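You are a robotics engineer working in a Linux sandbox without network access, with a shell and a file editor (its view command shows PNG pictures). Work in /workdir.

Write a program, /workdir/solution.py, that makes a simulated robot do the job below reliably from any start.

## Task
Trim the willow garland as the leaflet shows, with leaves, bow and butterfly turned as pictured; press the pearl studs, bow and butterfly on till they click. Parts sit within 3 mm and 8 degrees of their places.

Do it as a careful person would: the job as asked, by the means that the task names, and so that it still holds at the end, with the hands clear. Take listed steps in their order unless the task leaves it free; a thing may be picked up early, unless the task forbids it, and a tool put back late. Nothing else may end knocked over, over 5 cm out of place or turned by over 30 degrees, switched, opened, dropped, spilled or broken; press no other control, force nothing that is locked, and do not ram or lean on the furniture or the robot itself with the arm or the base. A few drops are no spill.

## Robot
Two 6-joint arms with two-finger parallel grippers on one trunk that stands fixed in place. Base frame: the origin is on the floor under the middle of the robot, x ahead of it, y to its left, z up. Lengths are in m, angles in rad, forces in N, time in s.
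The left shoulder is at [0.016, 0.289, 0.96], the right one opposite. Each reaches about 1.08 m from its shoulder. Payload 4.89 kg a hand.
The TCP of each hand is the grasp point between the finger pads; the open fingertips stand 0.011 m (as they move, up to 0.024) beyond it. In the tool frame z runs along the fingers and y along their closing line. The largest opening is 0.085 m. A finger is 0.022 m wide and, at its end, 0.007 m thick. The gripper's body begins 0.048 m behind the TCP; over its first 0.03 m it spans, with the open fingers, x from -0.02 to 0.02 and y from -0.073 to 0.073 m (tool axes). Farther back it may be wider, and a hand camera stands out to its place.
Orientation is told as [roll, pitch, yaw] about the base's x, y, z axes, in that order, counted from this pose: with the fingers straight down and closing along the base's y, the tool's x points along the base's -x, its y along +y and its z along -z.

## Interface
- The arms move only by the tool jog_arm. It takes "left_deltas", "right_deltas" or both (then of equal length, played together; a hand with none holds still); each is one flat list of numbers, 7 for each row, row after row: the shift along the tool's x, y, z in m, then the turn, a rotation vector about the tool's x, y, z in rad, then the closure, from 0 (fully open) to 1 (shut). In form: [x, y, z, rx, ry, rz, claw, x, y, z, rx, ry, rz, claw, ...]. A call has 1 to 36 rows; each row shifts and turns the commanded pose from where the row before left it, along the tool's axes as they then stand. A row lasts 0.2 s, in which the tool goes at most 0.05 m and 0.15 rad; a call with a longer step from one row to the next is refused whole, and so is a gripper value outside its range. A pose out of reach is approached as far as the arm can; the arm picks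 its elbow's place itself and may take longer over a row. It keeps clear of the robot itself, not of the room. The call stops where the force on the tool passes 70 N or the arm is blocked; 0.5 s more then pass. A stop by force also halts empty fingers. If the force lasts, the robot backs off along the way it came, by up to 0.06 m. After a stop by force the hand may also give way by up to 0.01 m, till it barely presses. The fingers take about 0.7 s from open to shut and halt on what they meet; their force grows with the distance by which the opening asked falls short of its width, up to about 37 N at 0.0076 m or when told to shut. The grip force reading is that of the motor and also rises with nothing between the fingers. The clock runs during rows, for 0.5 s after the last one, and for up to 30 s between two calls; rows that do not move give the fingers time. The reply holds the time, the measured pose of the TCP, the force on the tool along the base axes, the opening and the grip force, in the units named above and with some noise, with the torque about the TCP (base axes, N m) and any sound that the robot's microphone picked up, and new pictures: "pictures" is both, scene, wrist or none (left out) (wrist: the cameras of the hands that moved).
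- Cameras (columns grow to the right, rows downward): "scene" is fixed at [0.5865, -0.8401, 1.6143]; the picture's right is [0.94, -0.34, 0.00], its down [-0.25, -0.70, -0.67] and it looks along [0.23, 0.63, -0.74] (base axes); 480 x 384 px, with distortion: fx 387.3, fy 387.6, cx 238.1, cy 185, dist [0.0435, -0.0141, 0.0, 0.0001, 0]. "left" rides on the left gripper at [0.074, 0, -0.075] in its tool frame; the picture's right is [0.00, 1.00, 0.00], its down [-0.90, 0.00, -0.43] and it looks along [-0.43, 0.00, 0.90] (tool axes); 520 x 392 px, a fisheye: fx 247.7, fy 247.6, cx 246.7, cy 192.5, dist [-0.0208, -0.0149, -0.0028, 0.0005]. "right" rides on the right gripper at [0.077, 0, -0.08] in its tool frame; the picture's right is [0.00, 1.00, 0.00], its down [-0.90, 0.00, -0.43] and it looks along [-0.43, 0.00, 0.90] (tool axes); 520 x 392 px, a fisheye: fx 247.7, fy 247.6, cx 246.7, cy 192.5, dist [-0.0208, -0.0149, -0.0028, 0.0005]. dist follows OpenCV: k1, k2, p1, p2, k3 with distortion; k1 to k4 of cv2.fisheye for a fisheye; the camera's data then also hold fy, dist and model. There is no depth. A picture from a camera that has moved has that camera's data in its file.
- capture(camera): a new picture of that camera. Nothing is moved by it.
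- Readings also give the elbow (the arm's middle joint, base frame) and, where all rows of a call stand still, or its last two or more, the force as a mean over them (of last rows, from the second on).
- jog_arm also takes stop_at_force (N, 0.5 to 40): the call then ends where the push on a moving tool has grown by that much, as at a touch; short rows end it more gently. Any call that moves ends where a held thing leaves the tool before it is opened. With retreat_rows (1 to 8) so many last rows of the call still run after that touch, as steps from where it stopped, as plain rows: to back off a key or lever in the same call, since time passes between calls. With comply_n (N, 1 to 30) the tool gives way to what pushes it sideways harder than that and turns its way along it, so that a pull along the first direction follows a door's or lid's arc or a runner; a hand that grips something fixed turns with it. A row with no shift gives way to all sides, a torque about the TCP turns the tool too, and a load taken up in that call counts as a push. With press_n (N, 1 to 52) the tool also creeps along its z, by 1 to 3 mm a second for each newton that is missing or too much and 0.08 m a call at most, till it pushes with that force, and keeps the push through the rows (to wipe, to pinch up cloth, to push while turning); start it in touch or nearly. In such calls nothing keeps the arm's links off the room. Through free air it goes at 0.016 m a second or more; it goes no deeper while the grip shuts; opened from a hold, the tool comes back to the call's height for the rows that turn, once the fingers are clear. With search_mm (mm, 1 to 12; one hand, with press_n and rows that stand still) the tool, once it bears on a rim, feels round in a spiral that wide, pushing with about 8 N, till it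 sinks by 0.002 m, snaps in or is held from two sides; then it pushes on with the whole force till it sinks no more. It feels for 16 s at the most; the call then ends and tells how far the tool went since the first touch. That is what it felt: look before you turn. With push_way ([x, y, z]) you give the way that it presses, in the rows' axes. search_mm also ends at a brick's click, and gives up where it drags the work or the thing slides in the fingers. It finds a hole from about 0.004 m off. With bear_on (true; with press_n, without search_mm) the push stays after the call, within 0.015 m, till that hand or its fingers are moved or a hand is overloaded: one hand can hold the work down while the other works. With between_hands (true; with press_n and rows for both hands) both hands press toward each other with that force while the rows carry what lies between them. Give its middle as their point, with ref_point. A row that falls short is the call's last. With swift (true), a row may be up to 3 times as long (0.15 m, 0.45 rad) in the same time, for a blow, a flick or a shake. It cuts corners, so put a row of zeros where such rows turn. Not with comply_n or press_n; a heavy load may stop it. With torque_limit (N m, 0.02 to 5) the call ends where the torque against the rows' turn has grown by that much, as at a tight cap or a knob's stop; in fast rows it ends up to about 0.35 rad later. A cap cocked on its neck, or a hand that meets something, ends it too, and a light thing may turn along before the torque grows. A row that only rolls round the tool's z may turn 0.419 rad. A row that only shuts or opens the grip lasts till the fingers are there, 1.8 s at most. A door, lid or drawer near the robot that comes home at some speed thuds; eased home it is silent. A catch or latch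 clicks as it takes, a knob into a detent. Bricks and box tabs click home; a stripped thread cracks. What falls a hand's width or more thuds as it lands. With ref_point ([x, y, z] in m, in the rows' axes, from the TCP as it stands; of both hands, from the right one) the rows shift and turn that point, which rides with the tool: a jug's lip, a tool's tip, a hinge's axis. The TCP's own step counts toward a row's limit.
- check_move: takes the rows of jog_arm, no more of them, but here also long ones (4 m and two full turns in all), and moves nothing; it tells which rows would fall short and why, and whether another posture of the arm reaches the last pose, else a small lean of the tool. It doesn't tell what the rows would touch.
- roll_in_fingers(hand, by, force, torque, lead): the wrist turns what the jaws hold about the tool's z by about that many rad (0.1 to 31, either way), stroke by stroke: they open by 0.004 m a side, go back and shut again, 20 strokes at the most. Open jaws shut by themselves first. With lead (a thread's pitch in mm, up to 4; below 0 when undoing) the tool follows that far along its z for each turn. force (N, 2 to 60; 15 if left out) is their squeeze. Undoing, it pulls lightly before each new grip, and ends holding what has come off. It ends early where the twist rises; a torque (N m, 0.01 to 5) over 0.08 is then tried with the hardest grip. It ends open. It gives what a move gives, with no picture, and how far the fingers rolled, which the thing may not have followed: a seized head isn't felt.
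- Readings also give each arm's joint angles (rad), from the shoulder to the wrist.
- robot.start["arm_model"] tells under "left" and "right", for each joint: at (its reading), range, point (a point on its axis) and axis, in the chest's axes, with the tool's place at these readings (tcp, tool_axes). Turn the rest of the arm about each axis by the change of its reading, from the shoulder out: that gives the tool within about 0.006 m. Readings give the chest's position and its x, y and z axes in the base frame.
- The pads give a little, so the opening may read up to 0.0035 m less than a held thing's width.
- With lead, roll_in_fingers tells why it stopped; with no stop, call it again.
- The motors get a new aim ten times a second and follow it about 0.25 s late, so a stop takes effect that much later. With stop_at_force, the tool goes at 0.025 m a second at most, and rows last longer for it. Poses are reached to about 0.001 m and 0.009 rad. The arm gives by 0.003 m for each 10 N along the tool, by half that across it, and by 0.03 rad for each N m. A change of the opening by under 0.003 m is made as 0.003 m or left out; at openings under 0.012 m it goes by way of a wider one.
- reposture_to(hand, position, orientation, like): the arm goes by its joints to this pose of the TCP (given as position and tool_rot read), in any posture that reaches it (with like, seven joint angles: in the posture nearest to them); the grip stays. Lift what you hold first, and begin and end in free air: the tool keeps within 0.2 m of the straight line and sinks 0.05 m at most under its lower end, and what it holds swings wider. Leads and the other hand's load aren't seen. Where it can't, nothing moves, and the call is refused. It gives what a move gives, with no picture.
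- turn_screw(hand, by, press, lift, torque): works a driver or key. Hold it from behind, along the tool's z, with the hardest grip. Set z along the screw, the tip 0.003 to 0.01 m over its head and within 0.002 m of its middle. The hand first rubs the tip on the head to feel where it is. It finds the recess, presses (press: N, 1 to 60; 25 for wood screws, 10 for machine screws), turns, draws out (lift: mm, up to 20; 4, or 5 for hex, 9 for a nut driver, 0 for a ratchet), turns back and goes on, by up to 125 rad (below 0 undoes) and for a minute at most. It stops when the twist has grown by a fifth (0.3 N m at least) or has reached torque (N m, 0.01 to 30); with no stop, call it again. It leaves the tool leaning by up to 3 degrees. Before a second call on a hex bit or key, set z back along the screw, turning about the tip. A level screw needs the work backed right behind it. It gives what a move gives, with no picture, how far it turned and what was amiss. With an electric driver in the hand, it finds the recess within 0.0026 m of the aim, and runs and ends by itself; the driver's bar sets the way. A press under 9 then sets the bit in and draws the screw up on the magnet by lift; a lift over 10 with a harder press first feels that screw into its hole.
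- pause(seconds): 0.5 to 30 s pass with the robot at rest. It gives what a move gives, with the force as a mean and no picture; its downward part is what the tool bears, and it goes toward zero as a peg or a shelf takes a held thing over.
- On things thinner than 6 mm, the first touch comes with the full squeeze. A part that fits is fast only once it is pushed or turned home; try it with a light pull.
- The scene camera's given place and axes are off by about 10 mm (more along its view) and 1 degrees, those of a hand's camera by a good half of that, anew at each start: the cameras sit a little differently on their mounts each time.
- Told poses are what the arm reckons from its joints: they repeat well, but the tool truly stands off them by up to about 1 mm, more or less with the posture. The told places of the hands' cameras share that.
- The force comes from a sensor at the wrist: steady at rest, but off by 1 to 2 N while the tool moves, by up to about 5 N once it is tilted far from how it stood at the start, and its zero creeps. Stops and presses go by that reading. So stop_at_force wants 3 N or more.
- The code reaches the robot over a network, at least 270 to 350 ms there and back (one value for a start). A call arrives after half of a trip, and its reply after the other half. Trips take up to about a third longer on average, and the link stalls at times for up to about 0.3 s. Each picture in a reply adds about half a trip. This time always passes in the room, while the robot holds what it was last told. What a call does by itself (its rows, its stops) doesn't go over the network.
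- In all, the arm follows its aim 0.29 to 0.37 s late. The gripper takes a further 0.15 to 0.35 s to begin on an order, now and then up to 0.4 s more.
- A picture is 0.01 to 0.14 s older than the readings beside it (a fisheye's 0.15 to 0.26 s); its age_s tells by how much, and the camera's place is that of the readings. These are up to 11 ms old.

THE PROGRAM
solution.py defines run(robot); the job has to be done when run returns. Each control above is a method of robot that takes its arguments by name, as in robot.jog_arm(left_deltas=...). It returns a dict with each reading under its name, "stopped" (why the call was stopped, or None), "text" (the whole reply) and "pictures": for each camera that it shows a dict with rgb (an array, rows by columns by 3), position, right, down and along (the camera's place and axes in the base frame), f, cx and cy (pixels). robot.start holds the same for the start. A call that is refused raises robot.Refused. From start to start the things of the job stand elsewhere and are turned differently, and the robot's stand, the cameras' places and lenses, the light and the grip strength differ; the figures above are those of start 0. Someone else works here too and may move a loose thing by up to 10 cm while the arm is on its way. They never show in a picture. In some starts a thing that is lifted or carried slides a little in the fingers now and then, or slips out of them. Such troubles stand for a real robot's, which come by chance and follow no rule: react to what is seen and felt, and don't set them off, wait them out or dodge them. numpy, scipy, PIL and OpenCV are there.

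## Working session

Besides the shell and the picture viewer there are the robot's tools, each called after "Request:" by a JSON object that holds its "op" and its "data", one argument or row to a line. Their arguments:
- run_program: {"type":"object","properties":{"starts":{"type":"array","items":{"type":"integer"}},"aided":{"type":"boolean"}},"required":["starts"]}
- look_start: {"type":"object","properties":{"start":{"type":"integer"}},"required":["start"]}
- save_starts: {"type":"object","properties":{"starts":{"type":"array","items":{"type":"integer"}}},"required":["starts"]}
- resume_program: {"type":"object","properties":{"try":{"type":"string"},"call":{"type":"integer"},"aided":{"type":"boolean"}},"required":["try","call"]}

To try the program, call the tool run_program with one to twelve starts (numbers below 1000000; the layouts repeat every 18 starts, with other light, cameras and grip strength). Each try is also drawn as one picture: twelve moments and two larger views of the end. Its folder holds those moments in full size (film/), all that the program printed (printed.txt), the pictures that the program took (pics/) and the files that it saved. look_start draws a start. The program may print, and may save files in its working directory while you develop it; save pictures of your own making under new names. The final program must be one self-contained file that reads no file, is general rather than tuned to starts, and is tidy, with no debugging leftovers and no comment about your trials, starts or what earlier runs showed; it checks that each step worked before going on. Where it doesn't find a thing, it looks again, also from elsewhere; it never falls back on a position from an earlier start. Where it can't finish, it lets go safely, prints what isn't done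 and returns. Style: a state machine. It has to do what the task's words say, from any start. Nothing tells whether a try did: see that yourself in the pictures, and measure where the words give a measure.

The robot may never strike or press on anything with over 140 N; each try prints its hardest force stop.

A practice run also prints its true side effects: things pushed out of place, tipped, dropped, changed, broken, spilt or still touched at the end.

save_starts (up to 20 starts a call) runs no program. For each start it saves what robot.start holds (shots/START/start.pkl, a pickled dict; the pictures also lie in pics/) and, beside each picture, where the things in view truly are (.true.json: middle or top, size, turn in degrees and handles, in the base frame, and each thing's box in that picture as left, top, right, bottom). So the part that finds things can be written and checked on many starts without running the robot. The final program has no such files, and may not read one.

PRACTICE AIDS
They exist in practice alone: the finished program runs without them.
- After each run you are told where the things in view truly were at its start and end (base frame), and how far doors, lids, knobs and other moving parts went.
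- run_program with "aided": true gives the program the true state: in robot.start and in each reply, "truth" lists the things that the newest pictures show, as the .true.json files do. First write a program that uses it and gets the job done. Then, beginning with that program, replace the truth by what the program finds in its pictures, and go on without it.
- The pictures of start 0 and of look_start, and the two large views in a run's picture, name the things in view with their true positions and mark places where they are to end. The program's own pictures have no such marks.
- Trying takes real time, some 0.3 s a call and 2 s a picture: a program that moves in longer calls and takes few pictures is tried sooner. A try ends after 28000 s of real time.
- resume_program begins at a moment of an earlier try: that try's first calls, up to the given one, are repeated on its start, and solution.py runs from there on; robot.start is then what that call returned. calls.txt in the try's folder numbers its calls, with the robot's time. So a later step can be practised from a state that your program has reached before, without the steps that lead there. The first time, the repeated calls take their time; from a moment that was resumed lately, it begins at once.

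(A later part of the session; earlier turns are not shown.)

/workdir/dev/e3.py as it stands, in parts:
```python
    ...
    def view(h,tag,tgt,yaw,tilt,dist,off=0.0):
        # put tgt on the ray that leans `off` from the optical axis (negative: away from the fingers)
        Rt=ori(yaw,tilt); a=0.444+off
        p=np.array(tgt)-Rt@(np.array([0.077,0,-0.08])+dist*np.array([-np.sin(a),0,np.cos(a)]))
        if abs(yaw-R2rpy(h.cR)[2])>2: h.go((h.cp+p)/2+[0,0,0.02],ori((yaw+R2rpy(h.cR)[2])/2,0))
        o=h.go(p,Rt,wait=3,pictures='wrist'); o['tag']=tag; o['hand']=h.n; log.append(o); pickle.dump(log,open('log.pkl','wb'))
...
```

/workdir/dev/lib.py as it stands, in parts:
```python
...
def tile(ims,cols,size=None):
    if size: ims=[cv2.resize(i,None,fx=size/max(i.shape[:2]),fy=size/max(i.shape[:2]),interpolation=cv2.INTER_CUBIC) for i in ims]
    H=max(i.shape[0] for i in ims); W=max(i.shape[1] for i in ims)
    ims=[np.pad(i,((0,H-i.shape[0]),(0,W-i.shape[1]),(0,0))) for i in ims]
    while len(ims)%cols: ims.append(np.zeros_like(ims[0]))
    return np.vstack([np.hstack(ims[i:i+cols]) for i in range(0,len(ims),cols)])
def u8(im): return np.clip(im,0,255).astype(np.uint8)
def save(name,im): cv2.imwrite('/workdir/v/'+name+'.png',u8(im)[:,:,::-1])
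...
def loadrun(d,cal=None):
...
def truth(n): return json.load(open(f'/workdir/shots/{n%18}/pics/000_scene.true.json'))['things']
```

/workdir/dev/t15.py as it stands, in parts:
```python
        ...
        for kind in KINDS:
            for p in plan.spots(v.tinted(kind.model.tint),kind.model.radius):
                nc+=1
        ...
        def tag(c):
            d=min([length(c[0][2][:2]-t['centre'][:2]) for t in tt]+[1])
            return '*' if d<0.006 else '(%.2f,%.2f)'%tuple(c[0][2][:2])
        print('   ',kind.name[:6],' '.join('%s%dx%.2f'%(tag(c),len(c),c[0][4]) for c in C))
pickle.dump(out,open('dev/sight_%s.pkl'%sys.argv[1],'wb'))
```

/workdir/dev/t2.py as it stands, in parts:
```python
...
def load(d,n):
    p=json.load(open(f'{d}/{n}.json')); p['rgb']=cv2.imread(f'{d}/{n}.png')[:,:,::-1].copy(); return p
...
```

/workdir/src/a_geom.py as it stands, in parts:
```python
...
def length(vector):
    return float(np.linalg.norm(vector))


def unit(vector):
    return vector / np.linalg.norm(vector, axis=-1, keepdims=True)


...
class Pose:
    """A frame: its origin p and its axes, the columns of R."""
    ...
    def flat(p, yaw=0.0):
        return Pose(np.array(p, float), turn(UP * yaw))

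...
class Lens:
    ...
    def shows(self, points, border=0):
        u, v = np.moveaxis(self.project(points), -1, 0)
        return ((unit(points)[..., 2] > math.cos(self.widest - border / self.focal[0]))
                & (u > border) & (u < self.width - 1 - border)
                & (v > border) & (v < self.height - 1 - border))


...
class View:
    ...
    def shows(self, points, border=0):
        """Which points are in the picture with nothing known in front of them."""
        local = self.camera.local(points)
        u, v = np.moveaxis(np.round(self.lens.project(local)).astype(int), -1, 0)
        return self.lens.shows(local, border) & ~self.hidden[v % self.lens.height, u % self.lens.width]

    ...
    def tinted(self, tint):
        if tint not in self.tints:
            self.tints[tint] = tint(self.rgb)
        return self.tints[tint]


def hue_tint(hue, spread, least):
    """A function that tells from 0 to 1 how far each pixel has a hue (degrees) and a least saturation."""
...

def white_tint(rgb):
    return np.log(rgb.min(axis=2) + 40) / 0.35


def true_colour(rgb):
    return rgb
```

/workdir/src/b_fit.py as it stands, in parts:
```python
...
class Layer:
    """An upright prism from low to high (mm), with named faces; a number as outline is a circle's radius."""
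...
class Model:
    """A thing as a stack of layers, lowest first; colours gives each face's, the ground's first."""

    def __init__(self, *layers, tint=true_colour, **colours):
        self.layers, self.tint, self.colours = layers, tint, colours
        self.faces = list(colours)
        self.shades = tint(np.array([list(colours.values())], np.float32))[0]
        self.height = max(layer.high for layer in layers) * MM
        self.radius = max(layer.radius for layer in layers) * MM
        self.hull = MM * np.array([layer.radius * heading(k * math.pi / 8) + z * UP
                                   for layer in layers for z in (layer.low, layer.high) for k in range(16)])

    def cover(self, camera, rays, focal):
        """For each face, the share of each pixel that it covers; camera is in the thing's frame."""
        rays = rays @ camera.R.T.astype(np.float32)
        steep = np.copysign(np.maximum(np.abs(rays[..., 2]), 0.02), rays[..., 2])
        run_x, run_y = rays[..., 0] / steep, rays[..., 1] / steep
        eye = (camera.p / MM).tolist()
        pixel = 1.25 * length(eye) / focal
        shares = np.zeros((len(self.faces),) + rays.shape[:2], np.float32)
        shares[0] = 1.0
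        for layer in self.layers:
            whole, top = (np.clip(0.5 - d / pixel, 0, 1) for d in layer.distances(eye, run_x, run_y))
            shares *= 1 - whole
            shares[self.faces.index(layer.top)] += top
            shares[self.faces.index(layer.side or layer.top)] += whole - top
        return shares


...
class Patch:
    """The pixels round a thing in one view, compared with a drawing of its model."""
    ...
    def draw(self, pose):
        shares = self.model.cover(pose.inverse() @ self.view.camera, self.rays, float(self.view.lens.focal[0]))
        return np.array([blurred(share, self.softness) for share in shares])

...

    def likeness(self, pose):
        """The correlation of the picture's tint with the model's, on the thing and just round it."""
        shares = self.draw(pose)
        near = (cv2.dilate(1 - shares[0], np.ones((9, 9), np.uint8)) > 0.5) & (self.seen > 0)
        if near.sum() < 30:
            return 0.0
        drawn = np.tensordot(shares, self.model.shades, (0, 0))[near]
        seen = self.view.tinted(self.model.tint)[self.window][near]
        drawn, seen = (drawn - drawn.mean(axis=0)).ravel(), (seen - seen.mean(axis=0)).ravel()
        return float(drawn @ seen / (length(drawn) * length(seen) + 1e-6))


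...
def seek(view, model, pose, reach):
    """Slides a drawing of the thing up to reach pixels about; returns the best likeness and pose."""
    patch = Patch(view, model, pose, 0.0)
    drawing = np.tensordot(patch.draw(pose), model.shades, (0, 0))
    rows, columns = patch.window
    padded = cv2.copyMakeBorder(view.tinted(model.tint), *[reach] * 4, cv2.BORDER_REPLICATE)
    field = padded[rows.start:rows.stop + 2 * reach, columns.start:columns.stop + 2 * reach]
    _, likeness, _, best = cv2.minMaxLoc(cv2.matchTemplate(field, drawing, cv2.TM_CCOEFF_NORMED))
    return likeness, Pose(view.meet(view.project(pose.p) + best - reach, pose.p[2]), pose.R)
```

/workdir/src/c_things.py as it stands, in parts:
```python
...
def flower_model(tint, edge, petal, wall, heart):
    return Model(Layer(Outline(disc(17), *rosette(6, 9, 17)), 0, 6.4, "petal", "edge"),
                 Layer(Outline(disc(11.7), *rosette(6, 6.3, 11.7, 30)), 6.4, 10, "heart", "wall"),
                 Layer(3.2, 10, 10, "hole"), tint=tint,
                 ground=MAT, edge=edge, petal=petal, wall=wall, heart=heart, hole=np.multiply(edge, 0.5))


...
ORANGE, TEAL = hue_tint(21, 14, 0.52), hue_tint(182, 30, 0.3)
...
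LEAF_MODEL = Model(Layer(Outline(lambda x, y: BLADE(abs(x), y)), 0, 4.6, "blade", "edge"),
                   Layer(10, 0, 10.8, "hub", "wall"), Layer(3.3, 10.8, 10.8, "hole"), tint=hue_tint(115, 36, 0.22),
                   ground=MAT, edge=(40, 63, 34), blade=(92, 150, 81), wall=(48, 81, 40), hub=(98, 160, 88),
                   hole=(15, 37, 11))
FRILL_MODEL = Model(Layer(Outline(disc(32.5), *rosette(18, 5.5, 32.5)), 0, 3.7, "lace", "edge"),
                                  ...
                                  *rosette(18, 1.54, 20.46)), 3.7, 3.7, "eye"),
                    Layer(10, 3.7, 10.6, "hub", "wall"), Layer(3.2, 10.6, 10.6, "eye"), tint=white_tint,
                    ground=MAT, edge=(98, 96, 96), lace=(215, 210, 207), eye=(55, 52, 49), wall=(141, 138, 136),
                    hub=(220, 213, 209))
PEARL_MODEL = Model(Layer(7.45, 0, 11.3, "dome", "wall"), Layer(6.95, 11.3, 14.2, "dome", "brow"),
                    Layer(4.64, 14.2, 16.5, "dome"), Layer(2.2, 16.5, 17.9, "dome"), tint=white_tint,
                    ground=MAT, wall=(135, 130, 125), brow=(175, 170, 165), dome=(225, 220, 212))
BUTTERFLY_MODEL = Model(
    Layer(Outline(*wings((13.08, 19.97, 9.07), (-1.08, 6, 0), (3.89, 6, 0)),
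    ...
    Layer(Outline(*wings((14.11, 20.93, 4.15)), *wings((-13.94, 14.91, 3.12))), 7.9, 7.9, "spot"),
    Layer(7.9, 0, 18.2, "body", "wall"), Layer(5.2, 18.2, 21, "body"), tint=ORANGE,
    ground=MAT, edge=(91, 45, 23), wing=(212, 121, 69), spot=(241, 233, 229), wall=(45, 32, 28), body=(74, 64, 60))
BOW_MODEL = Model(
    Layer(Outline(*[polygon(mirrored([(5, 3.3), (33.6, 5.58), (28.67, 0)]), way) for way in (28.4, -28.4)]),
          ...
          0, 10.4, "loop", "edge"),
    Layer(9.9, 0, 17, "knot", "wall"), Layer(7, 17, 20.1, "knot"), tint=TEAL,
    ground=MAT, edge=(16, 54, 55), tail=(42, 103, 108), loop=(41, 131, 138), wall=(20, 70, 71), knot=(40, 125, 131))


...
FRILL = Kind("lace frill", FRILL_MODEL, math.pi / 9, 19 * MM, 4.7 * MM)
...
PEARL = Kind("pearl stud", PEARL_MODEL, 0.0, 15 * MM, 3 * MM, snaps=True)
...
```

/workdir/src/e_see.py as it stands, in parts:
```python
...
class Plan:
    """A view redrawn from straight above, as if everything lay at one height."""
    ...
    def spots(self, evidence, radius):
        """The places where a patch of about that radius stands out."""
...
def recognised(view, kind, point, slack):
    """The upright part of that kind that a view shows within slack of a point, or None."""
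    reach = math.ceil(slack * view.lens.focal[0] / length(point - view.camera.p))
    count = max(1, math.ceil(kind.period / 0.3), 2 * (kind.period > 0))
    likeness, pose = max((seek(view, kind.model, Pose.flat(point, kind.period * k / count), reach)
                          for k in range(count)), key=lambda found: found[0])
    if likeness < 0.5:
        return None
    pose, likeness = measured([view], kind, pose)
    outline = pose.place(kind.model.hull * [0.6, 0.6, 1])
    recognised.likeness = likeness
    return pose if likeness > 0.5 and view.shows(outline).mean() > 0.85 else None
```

View /workdir/v/a.png

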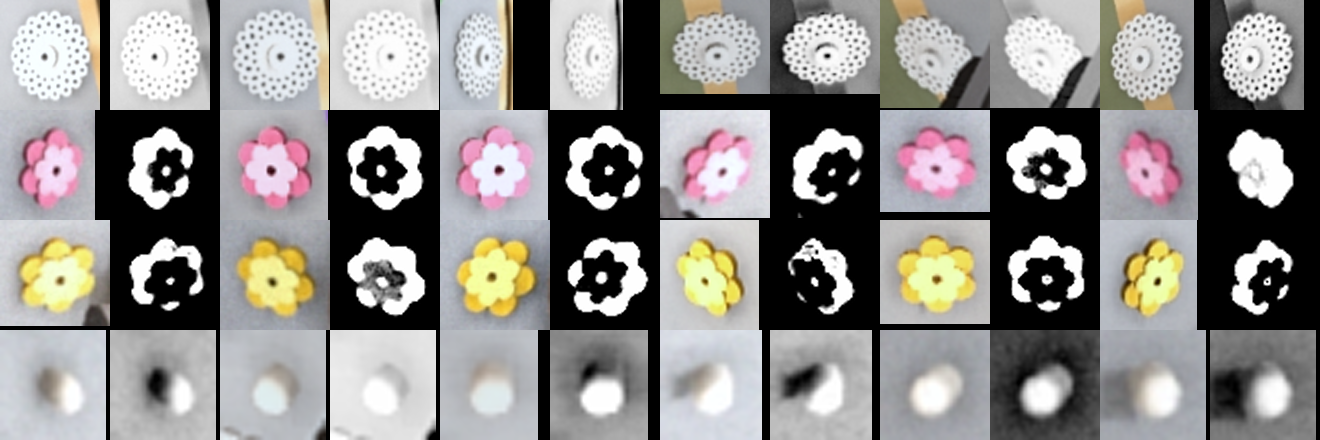

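```bash
cd /workdir; python - <<'E'
def sub(f,a,b,c=1):
    s=open(f).read(); assert a in s,(f,a); open(f,'w').write(s.replace(a,b) if c==0 else s.replace(a,b,c))
sub('src/a_geom.py','''def white_tint(rgb):
    return np.log(rgb.min(axis=2) + 40) / 0.35
''','''def relief(rgb):
    """How much whiter each pixel is than what lies round it, from -1 to 1."""
    level = 120 * np.log(rgb.min(axis=2) / 40 + 1)
    around = cv2.medianBlur(np.clip(level, 0, 255).astype(np.uint8), 51)
    return np.tanh((level - around) / 25)
''')
sub('src/b_fit.py','''    """A thing as a stack of layers, lowest first; colours gives each face's, the ground's first."""

    def __init__(self, *layers, tint=true_colour, **colours):
        self.layers, self.tint, self.colours = layers, tint, colours
        self.faces = list(colours)
        self.shades = tint(np.array([list(colours.values())], np.float32))[0]
''','''    """A thing as a stack of layers, lowest first.

    colours gives each face's colour, the ground's first. The thing is sought in pictures by a tint,
    in which its faces have the given shades; a face with no shade is left out of the comparison.
    """

    def __init__(self, *layers, tint=true_colour, shades=None, **colours):
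        self.layers, self.tint, self.colours = layers, tint, colours
        self.faces = list(colours)
        shades = colours if shades is None else {"ground": 0, **shades}
        self.shades = np.array([shades.get(face, 0) for face in self.faces], np.float32)
        self.telling = np.array([face in shades for face in self.faces], np.float32)
''')
sub('src/b_fit.py','''    def likeness(self, pose):
        """The correlation of the picture's tint with the model's, on the thing and just round it."""
        shares = self.draw(pose)
        near = (cv2.dilate(1 - shares[0], np.ones((9, 9), np.uint8)) > 0.5) & (self.seen > 0)
        if near.sum() < 30:
            return 0.0
        drawn = np.tensordot(shares, self.model.shades, (0, 0))[near]
        seen = self.view.tinted(self.model.tint)[self.window][near]
        drawn, seen = (drawn - drawn.mean(axis=0)).ravel(), (seen - seen.mean(axis=0)).ravel()
''','''    def sketch(self, pose):
        """The model's shades, and the pixels on it and just round it by which it is told."""
        shares = self.draw(pose)
        near = cv2.dilate(1 - shares[0], cv2.getStructuringElement(cv2.MORPH_ELLIPSE, (13, 13))) > 0.5
        telling = np.tensordot(shares, self.model.telling, (0, 0)) > 0.8
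        return np.tensordot(shares, self.model.shades, (0, 0)), near & telling

    def likeness(self, pose):
        """The correlation of the picture's tint with the model's shades."""
        drawn, near = self.sketch(pose)
        near &= self.seen > 0
        if near.sum() < 30:
            return 0.0
        drawn, seen = drawn[near], self.view.tinted(self.model.tint)[self.window][near]
        drawn, seen = (drawn - drawn.mean(axis=0)).ravel(), (seen - seen.mean(axis=0)).ravel()
''')
sub('src/b_fit.py','''    drawing = np.tensordot(patch.draw(pose), model.shades, (0, 0))
    rows, columns = patch.window
    padded = cv2.copyMakeBorder(view.tinted(model.tint), *[reach] * 4, cv2.BORDER_REPLICATE)
    field = padded[rows.start:rows.stop + 2 * reach, columns.start:columns.stop + 2 * reach]
    _, likeness, _, best = cv2.minMaxLoc(cv2.matchTemplate(field, drawing, cv2.TM_CCOEFF_NORMED))
''','''    drawn, near = patch.sketch(pose)
    if near.sum() < 30:
        return 0.0, pose
    rows, columns = patch.window
    padded = cv2.copyMakeBorder(view.tinted(model.tint), *[reach] * 4, cv2.BORDER_REPLICATE)
    field = padded[rows.start:rows.stop + 2 * reach, columns.start:columns.stop + 2 * reach]
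    field, drawn, mask = np.atleast_3d(field), np.atleast_3d(drawn), np.atleast_3d(near).astype(np.float32)
    drawn = (drawn - drawn[near].mean(axis=0)) * mask
    product, spread = 0.0, 0.001 * mask.sum()
    for channel in range(drawn.shape[2]):
        seen = field[..., channel] - field[..., channel].mean()
        product += cv2.matchTemplate(seen, drawn[..., channel], cv2.TM_CCORR)
        spread += (cv2.matchTemplate(seen * seen, mask, cv2.TM_CCORR)
                   - cv2.matchTemplate(seen, mask, cv2.TM_CCORR) ** 2 / mask.sum())
    _, likeness, _, best = cv2.minMaxLoc(product / (np.sqrt(np.abs(spread)) * length(drawn) + 1e-6))
''')
f='src/c_things.py'
sub(f,'''Layer(3.2, 10, 10, "hole"), tint=tint,
''','''Layer(3.2, 10, 10, "hole"), tint=tint, shades=dict(edge=1, petal=1, wall=1),
''')
sub(f,'''Layer(3.3, 10.8, 10.8, "hole"), tint=hue_tint(115, 36, 0.22),
''','''Layer(3.3, 10.8, 10.8, "hole"),
                   tint=hue_tint(115, 36, 0.22), shades=dict(edge=1, blade=1, wall=1, hub=1),
''')
sub(f,'''Layer(3.2, 10.6, 10.6, "eye"), tint=white_tint,
''','''Layer(3.2, 10.6, 10.6, "eye"),
                    tint=relief, shades=dict(edge=-0.7, lace=0.4, eye=-1.3, wall=-0.6, hub=0.4),
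''')
sub(f,'''Layer(2.2, 16.5, 17.9, "dome"), tint=white_tint,
''','''Layer(2.2, 16.5, 17.9, "dome"),
                    tint=relief, shades=dict(brow=0.4, dome=1),
''')
sub(f,'''Layer(5.2, 18.2, 21, "body"), tint=ORANGE,
''','''Layer(5.2, 18.2, 21, "body"),
    tint=hue_tint(20, 16, 0.42), shades=dict(wing=1, spot=0, body=0),
''')
sub(f,'''Layer(7, 17, 20.1, "knot"), tint=TEAL,
''','''Layer(7, 17, 20.1, "knot"),
    tint=TEAL, shades=dict(edge=1, tail=1, loop=1, wall=1, knot=1),
''')
sub('src/e_see.py','count = max(1, math.ceil(kind.period / 0.3), 2 * (kind.period > 0))','count = max(math.ceil(kind.period / 0.3), 5 if kind.period else 1)')
sub('dev/t15.py','plan.spots(v.tinted(kind.model.tint),','plan.spots(np.abs(v.tinted(kind.model.tint)),')
sub('dev/t15.py',"for c in C))","for c in C if len(c)>1 or c[0][4]>0.7 or tag(c)=='*'))")
sub('dev/t15.py',"(tag(c),len(c),c[0][4])","(tag(c),len(c),c[min(1,len(c)-1)][4])")
sub('dev/t15.py',"""print('   ',kind.name[:6],""","""print(end='\\n' if kind is PEARL else ' | '); print(kind.name[:4],""")
sub('dev/t15.py',"tag(c)=='*'))","tag(c)=='*'),end='')\n    print()")
E
export OMP_NUM_THREADS=1; (python dev/t15.py 1 2 3 4 5 6 > /tmp/a.txt 2>&1 &  python dev/t15.py 7 8 9 12 13 15 > /tmp/b.txt 2>&1; wait); cat /tmp/a.txt /tmp/b.txt
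```

```text
1 time 21.9 cands 1995 sight 250
 | leaf *4x0.98 *4x0.97 *4x0.97 *3x0.97 (0.87,-0.60)2x0.51 | lace *1x0.76 | purp *5x0.97 *4x0.97 (0.98,-0.59)2x0.52 | yell *7x0.95 *8x0.97 | pink *7x0.97 *5x0.96 | butt (1.04,-0.31)3x0.82 | bow (0.92,0.40)4x0.96
pear *7x0.91 (0.88,0.26)9x0.91 *11x0.93 (0.92,0.33)6x0.91 *8x0.92 (1.01,-0.17)5x0.87 (0.71,-0.06)2x0.91 (0.71,-0.04)2x0.84 (0.90,-0.08)2x0.70 (1.04,-0.45)1x0.76 (0.89,-0.48)2x0.75 (1.00,-0.46)2x0.74 (1.09,-0.44)1x0.74 (0.90,-0.48)1x0.72 (0.49,-0.46)1x0.71 (0.89,-0.09)3x0.70 (0.95,-0.47)2x0.64 (1.00,-0.45)2x0.68 (0.83,-0.12)4x0.68 (0.71,-0.00)2x0.66 (0.84,-0.49)2x0.66 (0.73,0.04)2x0.62 (0.54,0.54)2x0.60 (0.50,0.33)4x0.52 (0.88,0.07)3x0.54 (0.82,-0.13)2x0.54 (0.80,-0.75)2x0.56 (0.78,-0.17)2x0.54 (0.67,0.43)3x0.53 (1.03,-0.04)2x0.53 (0.66,0.59)2x0.53 (0.76,0.28)2x0.54 (0.80,0.08)2x0.51 (0.78,-0.17)2x0.52 (0.45,-0.05)2x0.52 (0.93,0.00)2x0.52 (1.13,0.25)2x0.51 (0.52,-0.67)2x0.51 (0.71,0.64)2x0.50
2 time 25.7 cands 2095 sight 261
 | leaf *4x0.97 *4x0.97 *4x0.97 *2x0.95 | lace *5x0.80 *1x0.64 | purp *7x0.97 *6x0.97 | yell *5x0.93 *5x0.96 | pink *5x0.97 *3x0.95 | butt (0.99,-0.24)4x0.79 | bow (0.77,0.26)8x0.96
pear *12x0.93 *5x0.84 (0.59,0.18)8x0.70 (0.62,0.04)4x0.88 (0.74,-0.09)2x0.85 *3x0.61 (0.72,-0.34)4x0.75 (0.93,-0.12)1x0.80 (0.58,0.06)2x0.75 (0.92,-0.13)3x0.72 (0.92,-0.12)3x0.71 (0.91,0.02)1x0.70 (0.93,-0.51)2x0.68 (1.17,-0.47)2x0.68 (0.78,-0.14)2x0.67 (0.73,-0.06)2x0.66 (1.12,-0.48)2x0.64 (0.72,-0.09)2x0.64 (0.87,-0.53)2x0.55 (0.74,0.00)2x0.57 (0.88,0.42)2x0.61 (0.56,0.57)3x0.60 (0.86,-0.17)3x0.60 (1.03,-0.70)2x0.59 (0.78,0.40)2x0.58 (0.74,-0.02)2x0.59 (0.89,0.03)2x0.56 (0.53,-0.51)2x0.53 (0.61,0.37)2x0.55 (0.90,0.03)2x0.55 (0.86,0.43)2x0.54 (0.57,0.81)2x0.54 (0.70,0.40)2x0.53 (0.72,-0.59)2x0.51 (0.77,0.54)2x0.54 (0.79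,-0.16)2x0.54 (0.70,0.53)2x0.53 (0.86,0.44)2x0.52 (0.76,0.53)2x0.51 (0.95,-0.03)3x0.52 (0.82,-0.23)3x0.52 (0.65,0.38)3x0.51 (0.50,-0.64)2x0.51 (0.64,0.39)2x0.50
3 time 26.0 cands 2061 sight 238
 | leaf *5x0.97 *4x0.97 *4x0.97 *3x0.97 | lace *1x0.84 *3x0.71 | purp *8x0.97 *5x0.97 | yell *3x0.97 *6x0.97 | pink *8x0.97 *4x0.97 | butt (0.89,-0.29)5x0.88 | bow (0.86,0.21)7x0.97
pear *3x0.89 (0.96,0.32)6x0.90 (0.63,0.09)5x0.86 (0.71,-0.08)2x0.89 *3x0.87 *3x0.85 (0.91,-0.09)4x0.82 (0.65,-0.19)3x0.66 (0.49,-0.47)1x0.77 (0.54,0.37)1x0.74 (0.83,-0.15)3x0.72 (1.04,-0.45)1x0.73 (1.09,-0.44)1x0.73 (0.90,-0.10)2x0.72 (0.75,-0.58)1x0.72 (0.82,0.66)1x0.71 (0.56,-0.17)1x0.70 (0.80,-0.50)2x0.69 (0.84,-0.49)2x0.68 (0.84,-0.15)2x0.67 (0.95,-0.47)2x0.67 (1.04,-0.44)2x0.62 (0.99,-0.67)2x0.63 (0.84,-0.48)2x0.63 (0.82,0.03)2x0.57 (0.76,-0.14)2x0.60 (0.54,0.55)2x0.62 *2x0.62 (0.79,0.07)3x0.61 (0.71,0.00)3x0.60 (0.73,0.56)3x0.60 (0.77,-0.50)2x0.59 (0.88,0.05)2x0.59 (0.80,-0.49)2x0.58 (0.56,0.19)5x0.57 (0.86,0.05)4x0.57 (0.90,-0.07)2x0.54 (0.72,-0.51)2x0.56 (0.78,0.07)2x0.54 (0.82,-0.70)2x0.53 (0.88,0.31)2x0.51 (1.14,0.25)2x0.51 (1.06,0.51)2x0.51
4 time 22.9 cands 2058 sight 251
 | leaf *4x0.96 *4x0.95 *5x0.97 *4x0.95 | lace *4x0.73 *3x0.63 | purp *2x0.96 *5x0.96 | yell *8x0.97 *4x0.97 | pink *4x0.96 *6x0.96 | butt (0.90,-0.39)5x0.88 | bow (0.86,0.21)6x0.96
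pear *13x0.96 (0.70,-0.40)4x0.83 *5x0.86 (0.75,0.34)9x0.91 *5x0.87 (0.70,-0.13)2x0.87 (0.70,-0.12)1x0.88 (0.60,-0.01)3x0.74 (0.88,-0.16)3x0.76 (1.04,-0.52)2x0.70 (1.09,-0.51)2x0.69 (0.82,-0.20)7x0.72 (0.99,-0.53)2x0.71 (0.49,-0.48)1x0.71 (0.89,-0.55)2x0.68 (0.88,-0.16)2x0.69 (1.14,-0.50)2x0.68 (0.80,-0.57)2x0.67 (0.95,-0.54)3x0.61 (0.79,-0.56)2x0.65 (0.84,-0.56)3x0.64 (0.82,-0.20)2x0.59 (0.74,-0.19)2x0.61 (0.72,0.50)3x0.58 (0.84,-0.55)2x0.59 (1.00,-0.52)2x0.59 (1.05,0.44)2x0.58 (0.90,-0.16)3x0.58 (0.82,0.39)3x0.56 (0.70,-0.76)3x0.56 (0.87,-0.02)2x0.56 (0.58,0.34)2x0.55 (0.91,0.41)3x0.53 (0.74,0.38)2x0.54 (0.73,0.50)3x0.54 (0.67,0.37)2x0.51 (0.82,0.38)2x0.51 (0.86,0.40)2x0.51 (0.75,-0.20)2x0.50 (0.61,0.34)2x0.50
5 time 20.8 cands 1940 sight 222
 | leaf *3x0.98 *3x0.97 *4x0.97 *4x0.97 | lace *3x0.71 | purp *4x0.97 *5x0.97 | yell *7x0.96 *4x0.92 | pink *4x0.97 *4x0.96 | butt (1.05,-0.33)2x0.89 | bow (0.81,0.18)7x0.96
pear (0.75,0.28)11x0.90 *7x0.92 *5x0.93 (0.69,-0.38)4x0.78 (0.69,-0.14)2x0.90 (0.81,-0.22)3x0.85 (0.59,-0.02)3x0.67 *3x0.72 (0.87,-0.20)5x0.78 (0.70,-0.12)1x0.77 (0.50,-0.48)1x0.75 (0.57,-0.18)1x0.74 (0.69,-0.10)2x0.73 (0.64,0.48)1x0.72 (0.72,-0.20)1x0.72 (1.04,-0.52)1x0.72 (0.87,-0.19)2x0.71 (0.88,-0.04)2x0.62 (1.00,-0.53)2x0.71 (0.80,-0.22)5x0.70 (1.14,-0.50)2x0.69 (1.09,-0.51)2x0.67 (0.72,0.50)3x0.62 (0.90,-0.59)2x0.56 (0.76,-0.56)3x0.54 (0.89,-0.17)2x0.54 (1.05,0.44)2x0.57 (0.71,-0.18)3x0.56 (0.62,0.58)2x0.54 (0.51,-0.25)2x0.55 (0.82,0.39)2x0.53 (0.90,-0.55)2x0.54 (0.86,-0.15)2x0.54 (0.73,0.49)2x0.53 (0.52,0.16)2x0.52 (0.91,0.41)2x0.51 (0.66,0.55)2x0.51 (0.82,0.38)2x0.51 (0.66,0.37)2x0.51 (0.86,0.40)2x0.50
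6 time 22.5 cands 2031 sight 254
 | leaf *5x0.97 *6x0.97 *4x0.96 *4x0.97 | lace *3x0.71 *1x0.59 | purp *4x0.98 *5x0.97 | yell *8x0.97 *7x0.94 | pink *5x0.97 *6x0.97 | butt (0.91,-0.44)3x0.82 | bow (0.77,0.28)8x0.96
pear (0.91,0.21)7x0.89 *6x0.95 (0.62,0.04)5x0.86 (0.71,-0.03)1x0.93 (0.84,-0.46)5x0.90 *5x0.79 (0.71,-0.05)2x0.86 *5x0.83 (0.89,-0.09)3x0.78 (1.04,-0.45)2x0.76 (0.71,0.01)2x0.75 (0.83,-0.48)1x0.75 (1.00,-0.46)2x0.74 (1.09,-0.44)1x0.73 (0.82,-0.13)3x0.73 (0.88,-0.10)2x0.72 (0.81,-0.13)4x0.69 (0.89,0.05)1x0.71 (1.14,-0.43)2x0.70 (0.81,-0.12)2x0.70 (0.50,-0.46)1x0.70 (0.71,-0.01)2x0.63 (0.54,0.37)2x0.55 (0.84,-0.49)3x0.66 (0.80,-0.50)2x0.66 (1.00,-0.45)2x0.65 (0.92,-0.01)2x0.64 (0.88,-0.09)2x0.63 (0.99,-0.67)2x0.62 (0.90,-0.48)2x0.60 (0.88,0.06)3x0.58 (0.54,0.55)2x0.60 (0.72,-0.50)3x0.59 (0.71,-0.74)2x0.57 (0.48,-0.46)2x0.55 (0.81,0.08)3x0.55 (0.80,-0.49)2x0.54 (0.72,0.04)2x0.54 (0.74,-0.08)3x0.52 (0.73,0.57)2x0.52 (0.53,0.60)3x0.52 (0.67,0.42)2x0.52 (0.50,-0.26)2x0.51 (0.72,0.64)2x0.51 (0.79,0.14)2x0.50
7 time 24.6 cands 1965 sight 255
 | leaf *4x0.97 *3x0.97 *4x0.96 *4x0.97 (0.87,-0.60)2x0.51 | lace *2x0.63 | purp *5x0.97 *5x0.89 | yell *5x0.97 *6x0.97 | pink *4x0.97 *6x0.96 | butt (0.72,-0.36)2x0.71 | bow (0.70,0.28)4x0.96
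pear *9x0.89 *7x0.91 *6x0.91 (0.70,-0.05)2x0.89 (0.65,-0.13)5x0.81 (0.57,0.19)1x0.85 (0.60,0.36)2x0.68 (0.90,-0.08)5x0.79 (0.70,-0.08)2x0.78 (1.04,-0.45)2x0.75 (1.09,-0.44)2x0.75 (1.00,-0.46)2x0.74 (0.80,-0.50)2x0.72 (0.75,-0.57)1x0.72 (0.70,-0.02)2x0.69 (1.14,-0.43)2x0.69 (0.88,-0.09)2x0.68 (1.00,-0.45)2x0.65 (0.82,-0.13)3x0.66 (0.89,-0.48)2x0.66 (1.04,-0.44)2x0.64 (0.81,-0.49)2x0.65 (0.84,-0.49)2x0.64 (0.82,-0.32)2x0.65 (0.87,0.06)2x0.63 (0.77,-0.49)2x0.64 (0.99,-0.67)2x0.63 (0.96,-0.47)2x0.61 (0.95,-0.47)2x0.63 (0.71,0.02)3x0.62 (0.81,-0.13)3x0.62 (0.70,-0.04)2x0.61 (0.91,0.01)4x0.60 (0.54,0.55)2x0.60 (0.81,-0.16)3x0.54 (0.51,0.25)2x0.56 (0.70,-0.74)2x0.54 (0.72,-0.50)2x0.54 (0.45,-0.50)2x0.53 (0.72,0.64)2x0.52 (0.74,-0.10)3x0.52 (0.83,0.47)2x0.52
8 time 24.7 cands 1986 sight 244
 | leaf *4x0.97 *4x0.97 *4x0.97 *3x0.96 | lace *3x0.69 | purp *5x0.97 *4x0.97 | yell *4x0.97 *2x0.96 | pink *4x0.96 *5x0.96 | butt (0.92,-0.37)5x0.87 | bow (0.78,0.44)4x0.93
pear (0.81,0.26)13x0.95 *9x0.88 (0.95,-0.16)7x0.89 *4x0.90 (0.71,-0.07)2x0.93 (0.71,-0.05)2x0.90 *4x0.89 (0.90,-0.09)3x0.79 (0.60,0.07)6x0.79 (0.75,-0.58)1x0.76 (1.04,-0.45)2x0.74 (1.00,-0.46)2x0.74 (0.50,-0.47)1x0.74 (0.82,-0.14)1x0.73 (0.89,-0.09)2x0.63 (0.83,-0.14)2x0.72 (0.90,-0.48)3x0.72 (1.10,-0.44)1x0.71 (0.57,-0.17)1x0.71 (0.82,0.05)2x0.50 (0.88,0.06)2x0.68 (0.95,-0.47)3x0.67 (0.83,-0.70)2x0.67 (1.00,-0.45)2x0.66 (0.72,0.03)3x0.64 (0.99,-0.67)2x0.63 (0.72,-0.50)2x0.62 (0.74,0.43)3x0.60 (0.76,0.45)2x0.56 (0.92,0.00)3x0.58 (0.83,0.47)3x0.57 (0.73,0.56)2x0.59 (0.87,0.06)2x0.55 (0.85,-0.49)2x0.54 (0.74,-0.10)3x0.56 (0.96,-0.46)2x0.55 (0.83,-0.13)2x0.55 (0.50,0.25)2x0.53 (0.52,-0.25)2x0.54 (0.79,0.09)2x0.52 (0.53,-0.08)2x0.51 (0.53,0.60)2x0.51 (0.56,0.39)2x0.50 (0.76,-0.06)2x0.51
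9 time 23.8 cands 1806 sight 249
 | leaf *4x0.96 *4x0.97 *3x0.97 *4x0.97 | lace *1x0.65 *1x0.62 | purp *4x0.97 *5x0.97 | yell *5x0.96 *6x0.97 | pink *4x0.98 *3x0.95 | butt (0.96,-0.46)3x0.82 | bow (0.74,0.30)6x0.95
pear *6x0.87 *8x0.92 (0.95,-0.15)8x0.92 *10x0.93 (0.82,0.33)8x0.91 (0.70,-0.08)1x0.89 (0.70,-0.05)3x0.80 (0.89,-0.09)3x0.74 (0.82,-0.14)6x0.75 (1.04,-0.45)2x0.76 (1.09,-0.44)1x0.74 (0.50,-0.47)1x0.72 (0.88,-0.09)2x0.71 (0.72,-0.51)2x0.70 (0.56,0.35)4x0.70 (0.70,-0.02)3x0.69 (1.14,-0.43)2x0.67 (0.71,0.02)3x0.65 (0.90,-0.48)2x0.66 (0.69,-0.04)2x0.65 (0.72,0.58)2x0.62 (0.54,0.55)3x0.63 (0.73,-0.12)2x0.55 (1.04,-0.44)2x0.63 (0.91,0.00)4x0.61 (0.59,-0.23)2x0.62 (0.76,-0.50)2x0.61 (0.82,-0.13)2x0.60 (0.83,0.08)2x0.60 (0.51,0.25)2x0.56 (0.50,0.09)2x0.58 (0.71,-0.74)2x0.57 (0.59,0.40)2x0.55 (0.93,-0.47)2x0.55 (0.78,0.08)2x0.55 (0.72,0.57)2x0.54 (0.57,0.66)2x0.53 (1.07,-0.44)2x0.53 (0.71,0.64)2x0.53 (0.81,-0.15)2x0.52 (0.50,-0.42)2x0.53 (0.55,0.60)2x0.51 (0.93,-0.46)2x0.51 (0.52,0.43)2x0.50
12 time 20.8 cands 1939 sight 208
 | leaf *3x0.98 *4x0.97 *4x0.97 *2x0.95 | lace *2x0.71 *1x0.67 | purp *4x0.97 *2x0.97 | yell *5x0.97 *4x0.96 | pink *4x0.90 *4x0.95 | butt (0.85,-0.41)4x0.84 | bow (0.86,0.16)4x0.96
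pear *8x0.92 (0.78,0.19)11x0.95 *4x0.86 (0.97,-0.23)7x0.86 (0.70,-0.13)2x0.94 *3x0.91 (0.67,-0.25)3x0.87 (0.70,-0.12)1x0.81 (0.89,-0.16)3x0.79 (0.49,-0.48)1x0.75 (0.82,-0.21)4x0.74 (0.87,-0.01)2x0.73 (0.49,-0.28)1x0.71 (0.99,-0.53)2x0.70 (0.83,-0.21)1x0.70 (0.70,-0.10)1x0.70 (0.89,-0.55)2x0.67 (0.89,-0.15)2x0.67 (0.84,-0.56)2x0.63 (0.83,-0.77)2x0.62 (0.95,-0.54)2x0.60 (1.04,-0.52)2x0.59 (0.84,-0.55)2x0.57 (1.00,-0.52)2x0.59 (0.71,-0.04)2x0.59 (0.90,-0.15)2x0.59 (0.73,0.37)2x0.58 (0.82,0.39)2x0.56 (0.72,0.50)3x0.56 (0.83,-0.19)2x0.51 (0.91,0.41)2x0.54 (0.67,0.36)2x0.54 (0.91,0.40)2x0.52 (0.54,0.34)2x0.53 (0.78,0.39)2x0.50 (1.09,-0.51)2x0.52 (0.82,0.40)2x0.51 (0.86,0.40)2x0.51
13 time 24.9 cands 2007 sight 256
 | leaf *3x0.97 *4x0.97 *4x0.95 *4x0.96 | lace *2x0.79 | purp *4x0.97 *7x0.97 | yell *5x0.96 *5x0.96 | pink *5x0.97 *5x0.97 | butt (0.95,-0.34)4x0.81 | bow (0.77,0.28)8x0.96
pear *7x0.92 (0.87,0.39)7x0.95 *8x0.93 *6x0.91 (0.62,0.04)6x0.84 (0.70,-0.05)3x0.89 (0.88,-0.10)1x0.86 (0.89,-0.08)3x0.81 (0.70,-0.08)2x0.78 (0.89,-0.48)3x0.73 (0.80,-0.50)3x0.71 (0.49,-0.47)1x0.75 (0.79,-0.33)1x0.74 (0.89,-0.09)2x0.74 (1.09,-0.44)1x0.73 (0.70,-0.02)2x0.70 (0.95,-0.47)3x0.71 (0.64,-0.16)4x0.72 (1.14,-0.43)2x0.69 (0.84,-0.49)2x0.67 (0.73,0.56)4x0.66 (0.88,-0.08)2x0.64 (0.84,0.45)2x0.65 (0.71,0.02)2x0.64 (0.78,0.08)2x0.53 (0.76,-0.50)2x0.62 (0.99,-0.67)2x0.63 (0.54,0.55)3x0.62 (0.75,-0.12)2x0.56 (0.91,0.01)5x0.60 (0.87,0.06)2x0.59 (0.61,-0.27)2x0.57 (0.51,-0.07)2x0.57 (0.74,-0.10)2x0.55 (0.72,-0.50)2x0.55 (0.55,0.23)2x0.54 (0.89,0.30)3x0.52 (1.01,0.51)2x0.52 (0.50,0.17)2x0.52 (0.83,-0.70)2x0.51 (0.52,-0.02)2x0.50
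15 time 24.0 cands 2082 sight 248
 | leaf *4x0.97 *6x0.97 *5x0.96 *4x0.96 | lace *2x0.60 *3x0.66 | purp *7x0.97 *4x0.97 | yell *6x0.93 *4x0.95 (0.89,-0.21)1x0.77 (0.71,0.70)2x0.54 | pink *5x0.98 *2x0.94 | butt (1.00,-0.50)2x0.86 | bow (0.88,0.25)5x0.95
pear (0.70,-0.18)4x0.92 *5x0.94 (0.96,0.20)7x0.88 (0.83,0.37)6x0.90 *4x0.90 (0.74,-0.09)2x0.89 *3x0.81 (0.91,0.02)2x0.77 (0.93,-0.12)2x0.79 (0.58,0.06)2x0.78 (0.73,-0.08)1x0.77 (0.58,0.12)1x0.77 (1.07,-0.47)2x0.75 (0.86,-0.17)1x0.74 (0.92,-0.55)1x0.74 (0.92,-0.13)3x0.74 (1.07,-0.49)2x0.73 (0.92,-0.12)3x0.72 (0.93,-0.55)1x0.72 (0.93,-0.51)2x0.69 (1.12,-0.48)2x0.71 (0.58,-0.17)1x0.72 (0.83,-0.20)2x0.55 (0.85,-0.17)2x0.68 (1.17,-0.47)2x0.67 (0.87,-0.52)3x0.66 (0.76,0.53)4x0.65 (0.83,-0.53)2x0.60 (0.73,-0.06)2x0.62 (0.90,0.02)2x0.61 (1.03,-0.70)2x0.60 (0.57,0.57)3x0.60 (0.70,0.53)2x0.57 (0.92,-0.10)3x0.56 (0.76,0.52)3x0.54 (0.53,0.34)2x0.54 (0.97,-0.51)2x0.53 (1.03,-0.49)2x0.53 (0.58,-0.39)2x0.51 (0.87,-0.12)2x0.51 (0.72,-0.60)2x0.51 (0.61,0.37)3x0.52 (0.76,0.53)2x0.51
```

```bash
cd /workdir; cat > dev/ed.py <<'E'
def sub(f,a,b,c=1):
    s=open(f).read(); assert a in s,(f,a); open(f,'w').write(s.replace(a,b) if c==0 else s.replace(a,b,c))
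def cut(f,a,b,new):
    s=open(f).read(); i=s.index(a); j=s.index(b,i+1) if b else len(s); open(f,'w').write(s[:i]+new+s[j:])
E
python - <<'E'
exec(open('dev/ed.py').read())
cut('src/a_geom.py','def relief(rgb):','def true_colour','''def paleness(rgb):
    """From 0 where a pixel is coloured or dark to 1 where it is white or light grey."""
    _, s, v = cv2.split(cv2.cvtColor(rgb, cv2.COLOR_RGB2HSV))
    return np.clip((0.24 - s) / 0.1, 0, 1) * np.clip((v - 70) / 40, 0, 1)


def lightness(rgb):
    return 120 * np.log(rgb.min(axis=2) / 40 + 1)


def white_knobs(rgb):
    """How far each pixel is pale and lighter than what lies round it."""
    level = lightness(rgb)
    around = cv2.medianBlur(np.clip(level, 0, 255).astype(np.uint8), 51)
    return np.tanh(np.maximum(level - around, 0) / 20) * paleness(rgb)


def eyelets(rgb):
    """How far each pixel is a small dark spot in something pale."""
    kernel = cv2.getStructuringElement(cv2.MORPH_ELLIPSE, (11, 11))
    depth = cv2.morphologyEx(lightness(rgb), cv2.MORPH_BLACKHAT, kernel)
    return np.tanh(depth / 35) * cv2.morphologyEx(paleness(rgb), cv2.MORPH_CLOSE, kernel)


''')
f='src/c_things.py'
sub(f,'tint=relief, shades=dict(edge=-0.7, lace=0.4, eye=-1.3, wall=-0.6, hub=0.4)','tint=eyelets, shades=dict(lace=0, eye=1, hub=0)')
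sub(f,'tint=relief, shades=dict(brow=0.4, dome=1)','tint=white_knobs, shades=dict(dome=1)')
E
cat > dev/t15.py <<'E'
exec(open('/workdir/dev/lib.py').read())
cal={**pickle.load(open('dev/cal_1.pkl','rb')),**pickle.load(open('dev/cal_7.pkl','rb'))}
for n in map(int,sys.argv[1:]):
    V=loadrun(f'runs/007_start{n}',cal); T=truth(n); S=[]; t0=time.time(); nc=0
    for i,v in enumerate(V):
        if v.tag!='survey': continue
        table=cal[n,v.hand][2][2]-SEAT_HEIGHT
        plan=Plan(v,table+0.006)
        for kind in (FRILL,PEARL):
            for p in plan.spots(v.tinted(kind.model.tint)*(3 if kind is FRILL else 1),kind.model.radius):
                nc+=1
                pose=recognised(v,kind,np.r_[p[:2],table],0.6*kind.model.radius+0.006)
                if pose is not None: S.append((i,kind.name,pose.p,pose.yaw,recognised.likeness))
    print(n,'t%.0f'%(time.time()-t0),nc,len(S),end='')
    for kind,k in ((FRILL,3),(PEARL,8)):
        C=[]
        for s in sorted([s for s in S if s[1]==kind.name],key=lambda s:-s[4]):
            for c in C:
                if length(c[0][2]-s[2])<0.005:
                    if s[0] not in [q[0] for q in c]: c.append(s)
                    break
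            else: C.append([s])
        sc=lambda c: c[1][4] if len(c)>1 else c[0][4]-0.3
        print(' |',' '.join('%dx%.0f'%(len(c),100*sc(c)) for c in sorted(C,key=lambda c:-sc(c))[:k]),end='')
    print()
E
cat > dev/par.sh <<'E'
export OMP_NUM_THREADS=1; (python $1 1 2 3 4 5 6 > /tmp/a.txt 2>&1 &  python $1 7 8 9 12 13 15 > /tmp/b.txt 2>&1; wait); cat /tmp/a.txt /tmp/b.txt
E
sh dev/par.sh dev/t15.py
```

```text
1 t10 635 123 | 4x82 2x72 | 7x99 3x98 5x98 4x98 5x98 4x97 1x60 1x59
2 t12 754 133 | 4x82 2x79 | 7x98 3x98 4x93 3x89 4x86 2x75 2x57 1x56
3 t11 685 118 | 4x80 2x70 | 4x99 2x98 2x98 2x95 4x95 3x92 1x63 1x62
4 t11 710 101 | 4x85 4x81 | 6x99 7x98 3x98 3x98 3x97 4x93 2x56 2x54
5 t11 701 98 | 3x81 2x76 | 4x98 6x98 3x98 3x94 4x92 2x80 2x64 1x53
6 t10 720 112 | 3x85 2x74 | 4x99 4x98 4x98 3x98 3x96 4x95 4x62 2x61
7 t11 672 128 | 3x76 2x67 | 5x99 3x98 5x98 2x96 3x96 3x71 2x57 2x57
8 t9 656 112 | 2x84 4x81 | 8x99 5x99 4x98 3x98 3x96 4x93 2x61 2x61
9 t8 558 84 | 4x84 2x83 | 5x99 5x99 5x98 5x98 3x97 2x77 2x59 3x58
12 t10 698 121 | 2x78 2x69 | 5x99 5x98 7x98 4x98 4x98 3x98 1x58 1x53
13 t12 746 141 | 3x80 2x75 | 3x99 5x98 4x98 5x98 5x97 2x61 1x61 2x60
15 t10 684 114 | 3x84 4x80 | 4x99 4x99 3x99 5x98 4x98 4x96 2x61 2x61
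```

```bash
cd /workdir; cat > dev/t16.py <<'E'
exec(open('/workdir/dev/lib.py').read())
cal={**pickle.load(open('dev/cal_1.pkl','rb')),**pickle.load(open('dev/cal_7.pkl','rb'))}
ims=[]; kind=PEARL
for n,xy in ((13,(0.64,-0.16)),(7,(0.6,0.36)),(7,(0.57,0.19)),(2,(0.59,0.18)),(9,(0.56,0.35)),(5,(0.59,-0.02))):
      V=loadrun(f'runs/007_start{n}',cal); k=0; print(n,end=': ')
      for v in V:
        if v.tag!='survey' or k>=4: continue
        table=cal[n,v.hand][2][2]-SEAT_HEIGHT; p=np.r_[xy,table]
        if not v.shows(p,15) or unit(v.camera.p-p)[2]<0.6: continue
        recognised.likeness=0; pose=recognised(v,kind,p,0.01); k+=1
        pa=Patch(v,kind.model,pose or Pose.flat(p),4); ti=v.tinted(kind.model.tint)[pa.window]
        print(round(recognised.likeness,2),end=' ')
        ims+=[u8(v.rgb[pa.window]),u8(255*np.dstack([ti]*3))]
      ims+=[0*ims[0]]*(8-2*k); print()
save('a',tile(ims,8,110))
E
python dev/t16.py
```

```text
13: 0 0.39 0.79 0.59 
7: 0.97 0.96 0 
7: 0.57 0.23 0.97 0.71 
2: 0.81 0.88 0.94 0.93 
9: 0.77 0.87 0.51 
5: 0.49 0.8 0.67 0.93 
```

View /workdir/v/a.png

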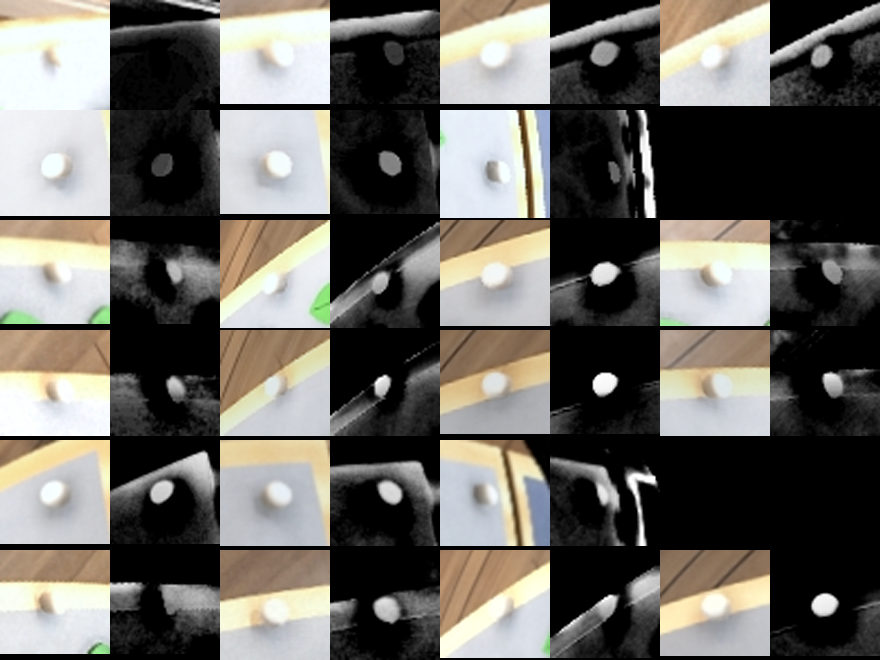

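```bash
cd /workdir; python - <<'E'
exec(open('dev/ed.py').read())
cut('src/a_geom.py','def white_knobs(rgb):','def eyelets','''def white_knobs(rgb):
    """How far each pixel is pale and lighter than the ground; long light strips count as ground."""
    level, slant = cv2.GaussianBlur(lightness(rgb), (0, 0), 0.8), np.eye(37, dtype=np.uint8)
    lines = (np.ones((1, 51), np.uint8), np.ones((51, 1), np.uint8), slant, slant[::-1].copy())
    ground = np.max([cv2.morphologyEx(level, cv2.MORPH_OPEN, line) for line in lines], axis=0)
    return np.tanh((level - ground) / 10) * paleness(rgb)


''')
E
sh dev/par.sh dev/t15.py; python - <<'E'
exec(open('/workdir/dev/lib.py').read())
print([t for t in truth(0) if 'ring' in t['name']])
for n in range(18):
    T=truth(n); r=[t for t in T if 'ring' in t['name']][0]; c=np.array(r['centre'][:2]); o=[]
    for t in T:
        if t is r: continue
        p=np.array(t['centre'][:2]); d=min(length(p-[0.06,s*0.42]) for s in (1,-1)); dr=length(p-c)
        if d>0.915: o.append('%s %.3f'%(t['name'][:5],d))
        if dr<0.175: o.append('[%s r%.0f]'%(t['name'][:5],dr*1000))
    print(n,*o)
E
```

```text
1 t16 996 165 | 4x82 2x72 | 5x98 4x97 5x97 7x97 4x95 3x93 1x56 2x55
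2 t16 1002 165 | 4x82 2x79 | 7x98 3x96 2x92 4x89 4x88 2x87 1x61 1x55
3 t15 925 163 | 4x80 2x70 | 2x98 4x97 2x96 4x96 2x94 3x91 1x63 1x57
4 t15 992 117 | 4x85 4x81 | 4x96 3x96 7x96 6x96 3x95 3x92 1x59 2x52
5 t16 889 141 | 3x81 2x76 | 6x98 3x97 4x96 3x94 3x90 3x77 1x54 2x53
6 t17 869 144 | 3x85 2x74 | 4x98 3x97 4x97 4x96 4x95 3x95 1x57 1x54
7 t15 907 154 | 3x76 2x67 | 5x98 3x97 5x95 3x92 3x91 3x81 1x60 3x57
8 t13 818 133 | 2x84 4x81 | 8x98 5x98 4x97 4x97 3x96 3x83 1x60 2x52
9 t11 690 114 | 4x84 2x83 | 5x97 6x97 4x97 5x96 5x94 3x94 1x58 2x52
12 t15 992 140 | 2x78 2x69 | 7x98 5x97 4x97 5x97 3x96 4x92 2x56 2x54
13 t19 1131 169 | 3x80 2x75 | 4x97 5x96 5x96 4x96 5x95 3x81 2x65 2x61
15 t15 832 123 | 3x84 4x80 | 4x97 4x96 4x96 4x96 4x95 3x92 1x58 1x56
[{'name': 'willow ring', 'centre': [0.794, -0.095, 0.772], 'size': [0.246, 0.246, 0.063], 'yaw': -77.0, 'tilt': 0, 'foot_top_z': [0.74, 0.803], 'box': [178, 143, 261, 213]}]
0 [yello r49] pearl 0.962
1 [yello r163]
2 leaf  0.991 pink  0.923 pearl 1.029
3 yello 0.970 pearl 0.924
4 purpl 0.985 pearl 0.960
5 lace  0.947 pearl 0.949
6 lace  0.968 [yello r166] pearl 0.936
7 yello 0.929 [purpl r146] pearl 0.950
8 yello 1.006
9 pink  0.964 purpl 0.957
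10 yello 0.988 pearl 0.957
11 lace  0.958 pink  1.006
12 leaf  1.021 yello 0.915 purpl 0.960
13 lace  0.948 [yello r158] pearl 0.953
14
15 pink  0.959 [yello r149] pearl 1.025
16 leaf  0.990 purpl 0.923
17 leaf  0.948 lace  0.992 pearl 0.947
```

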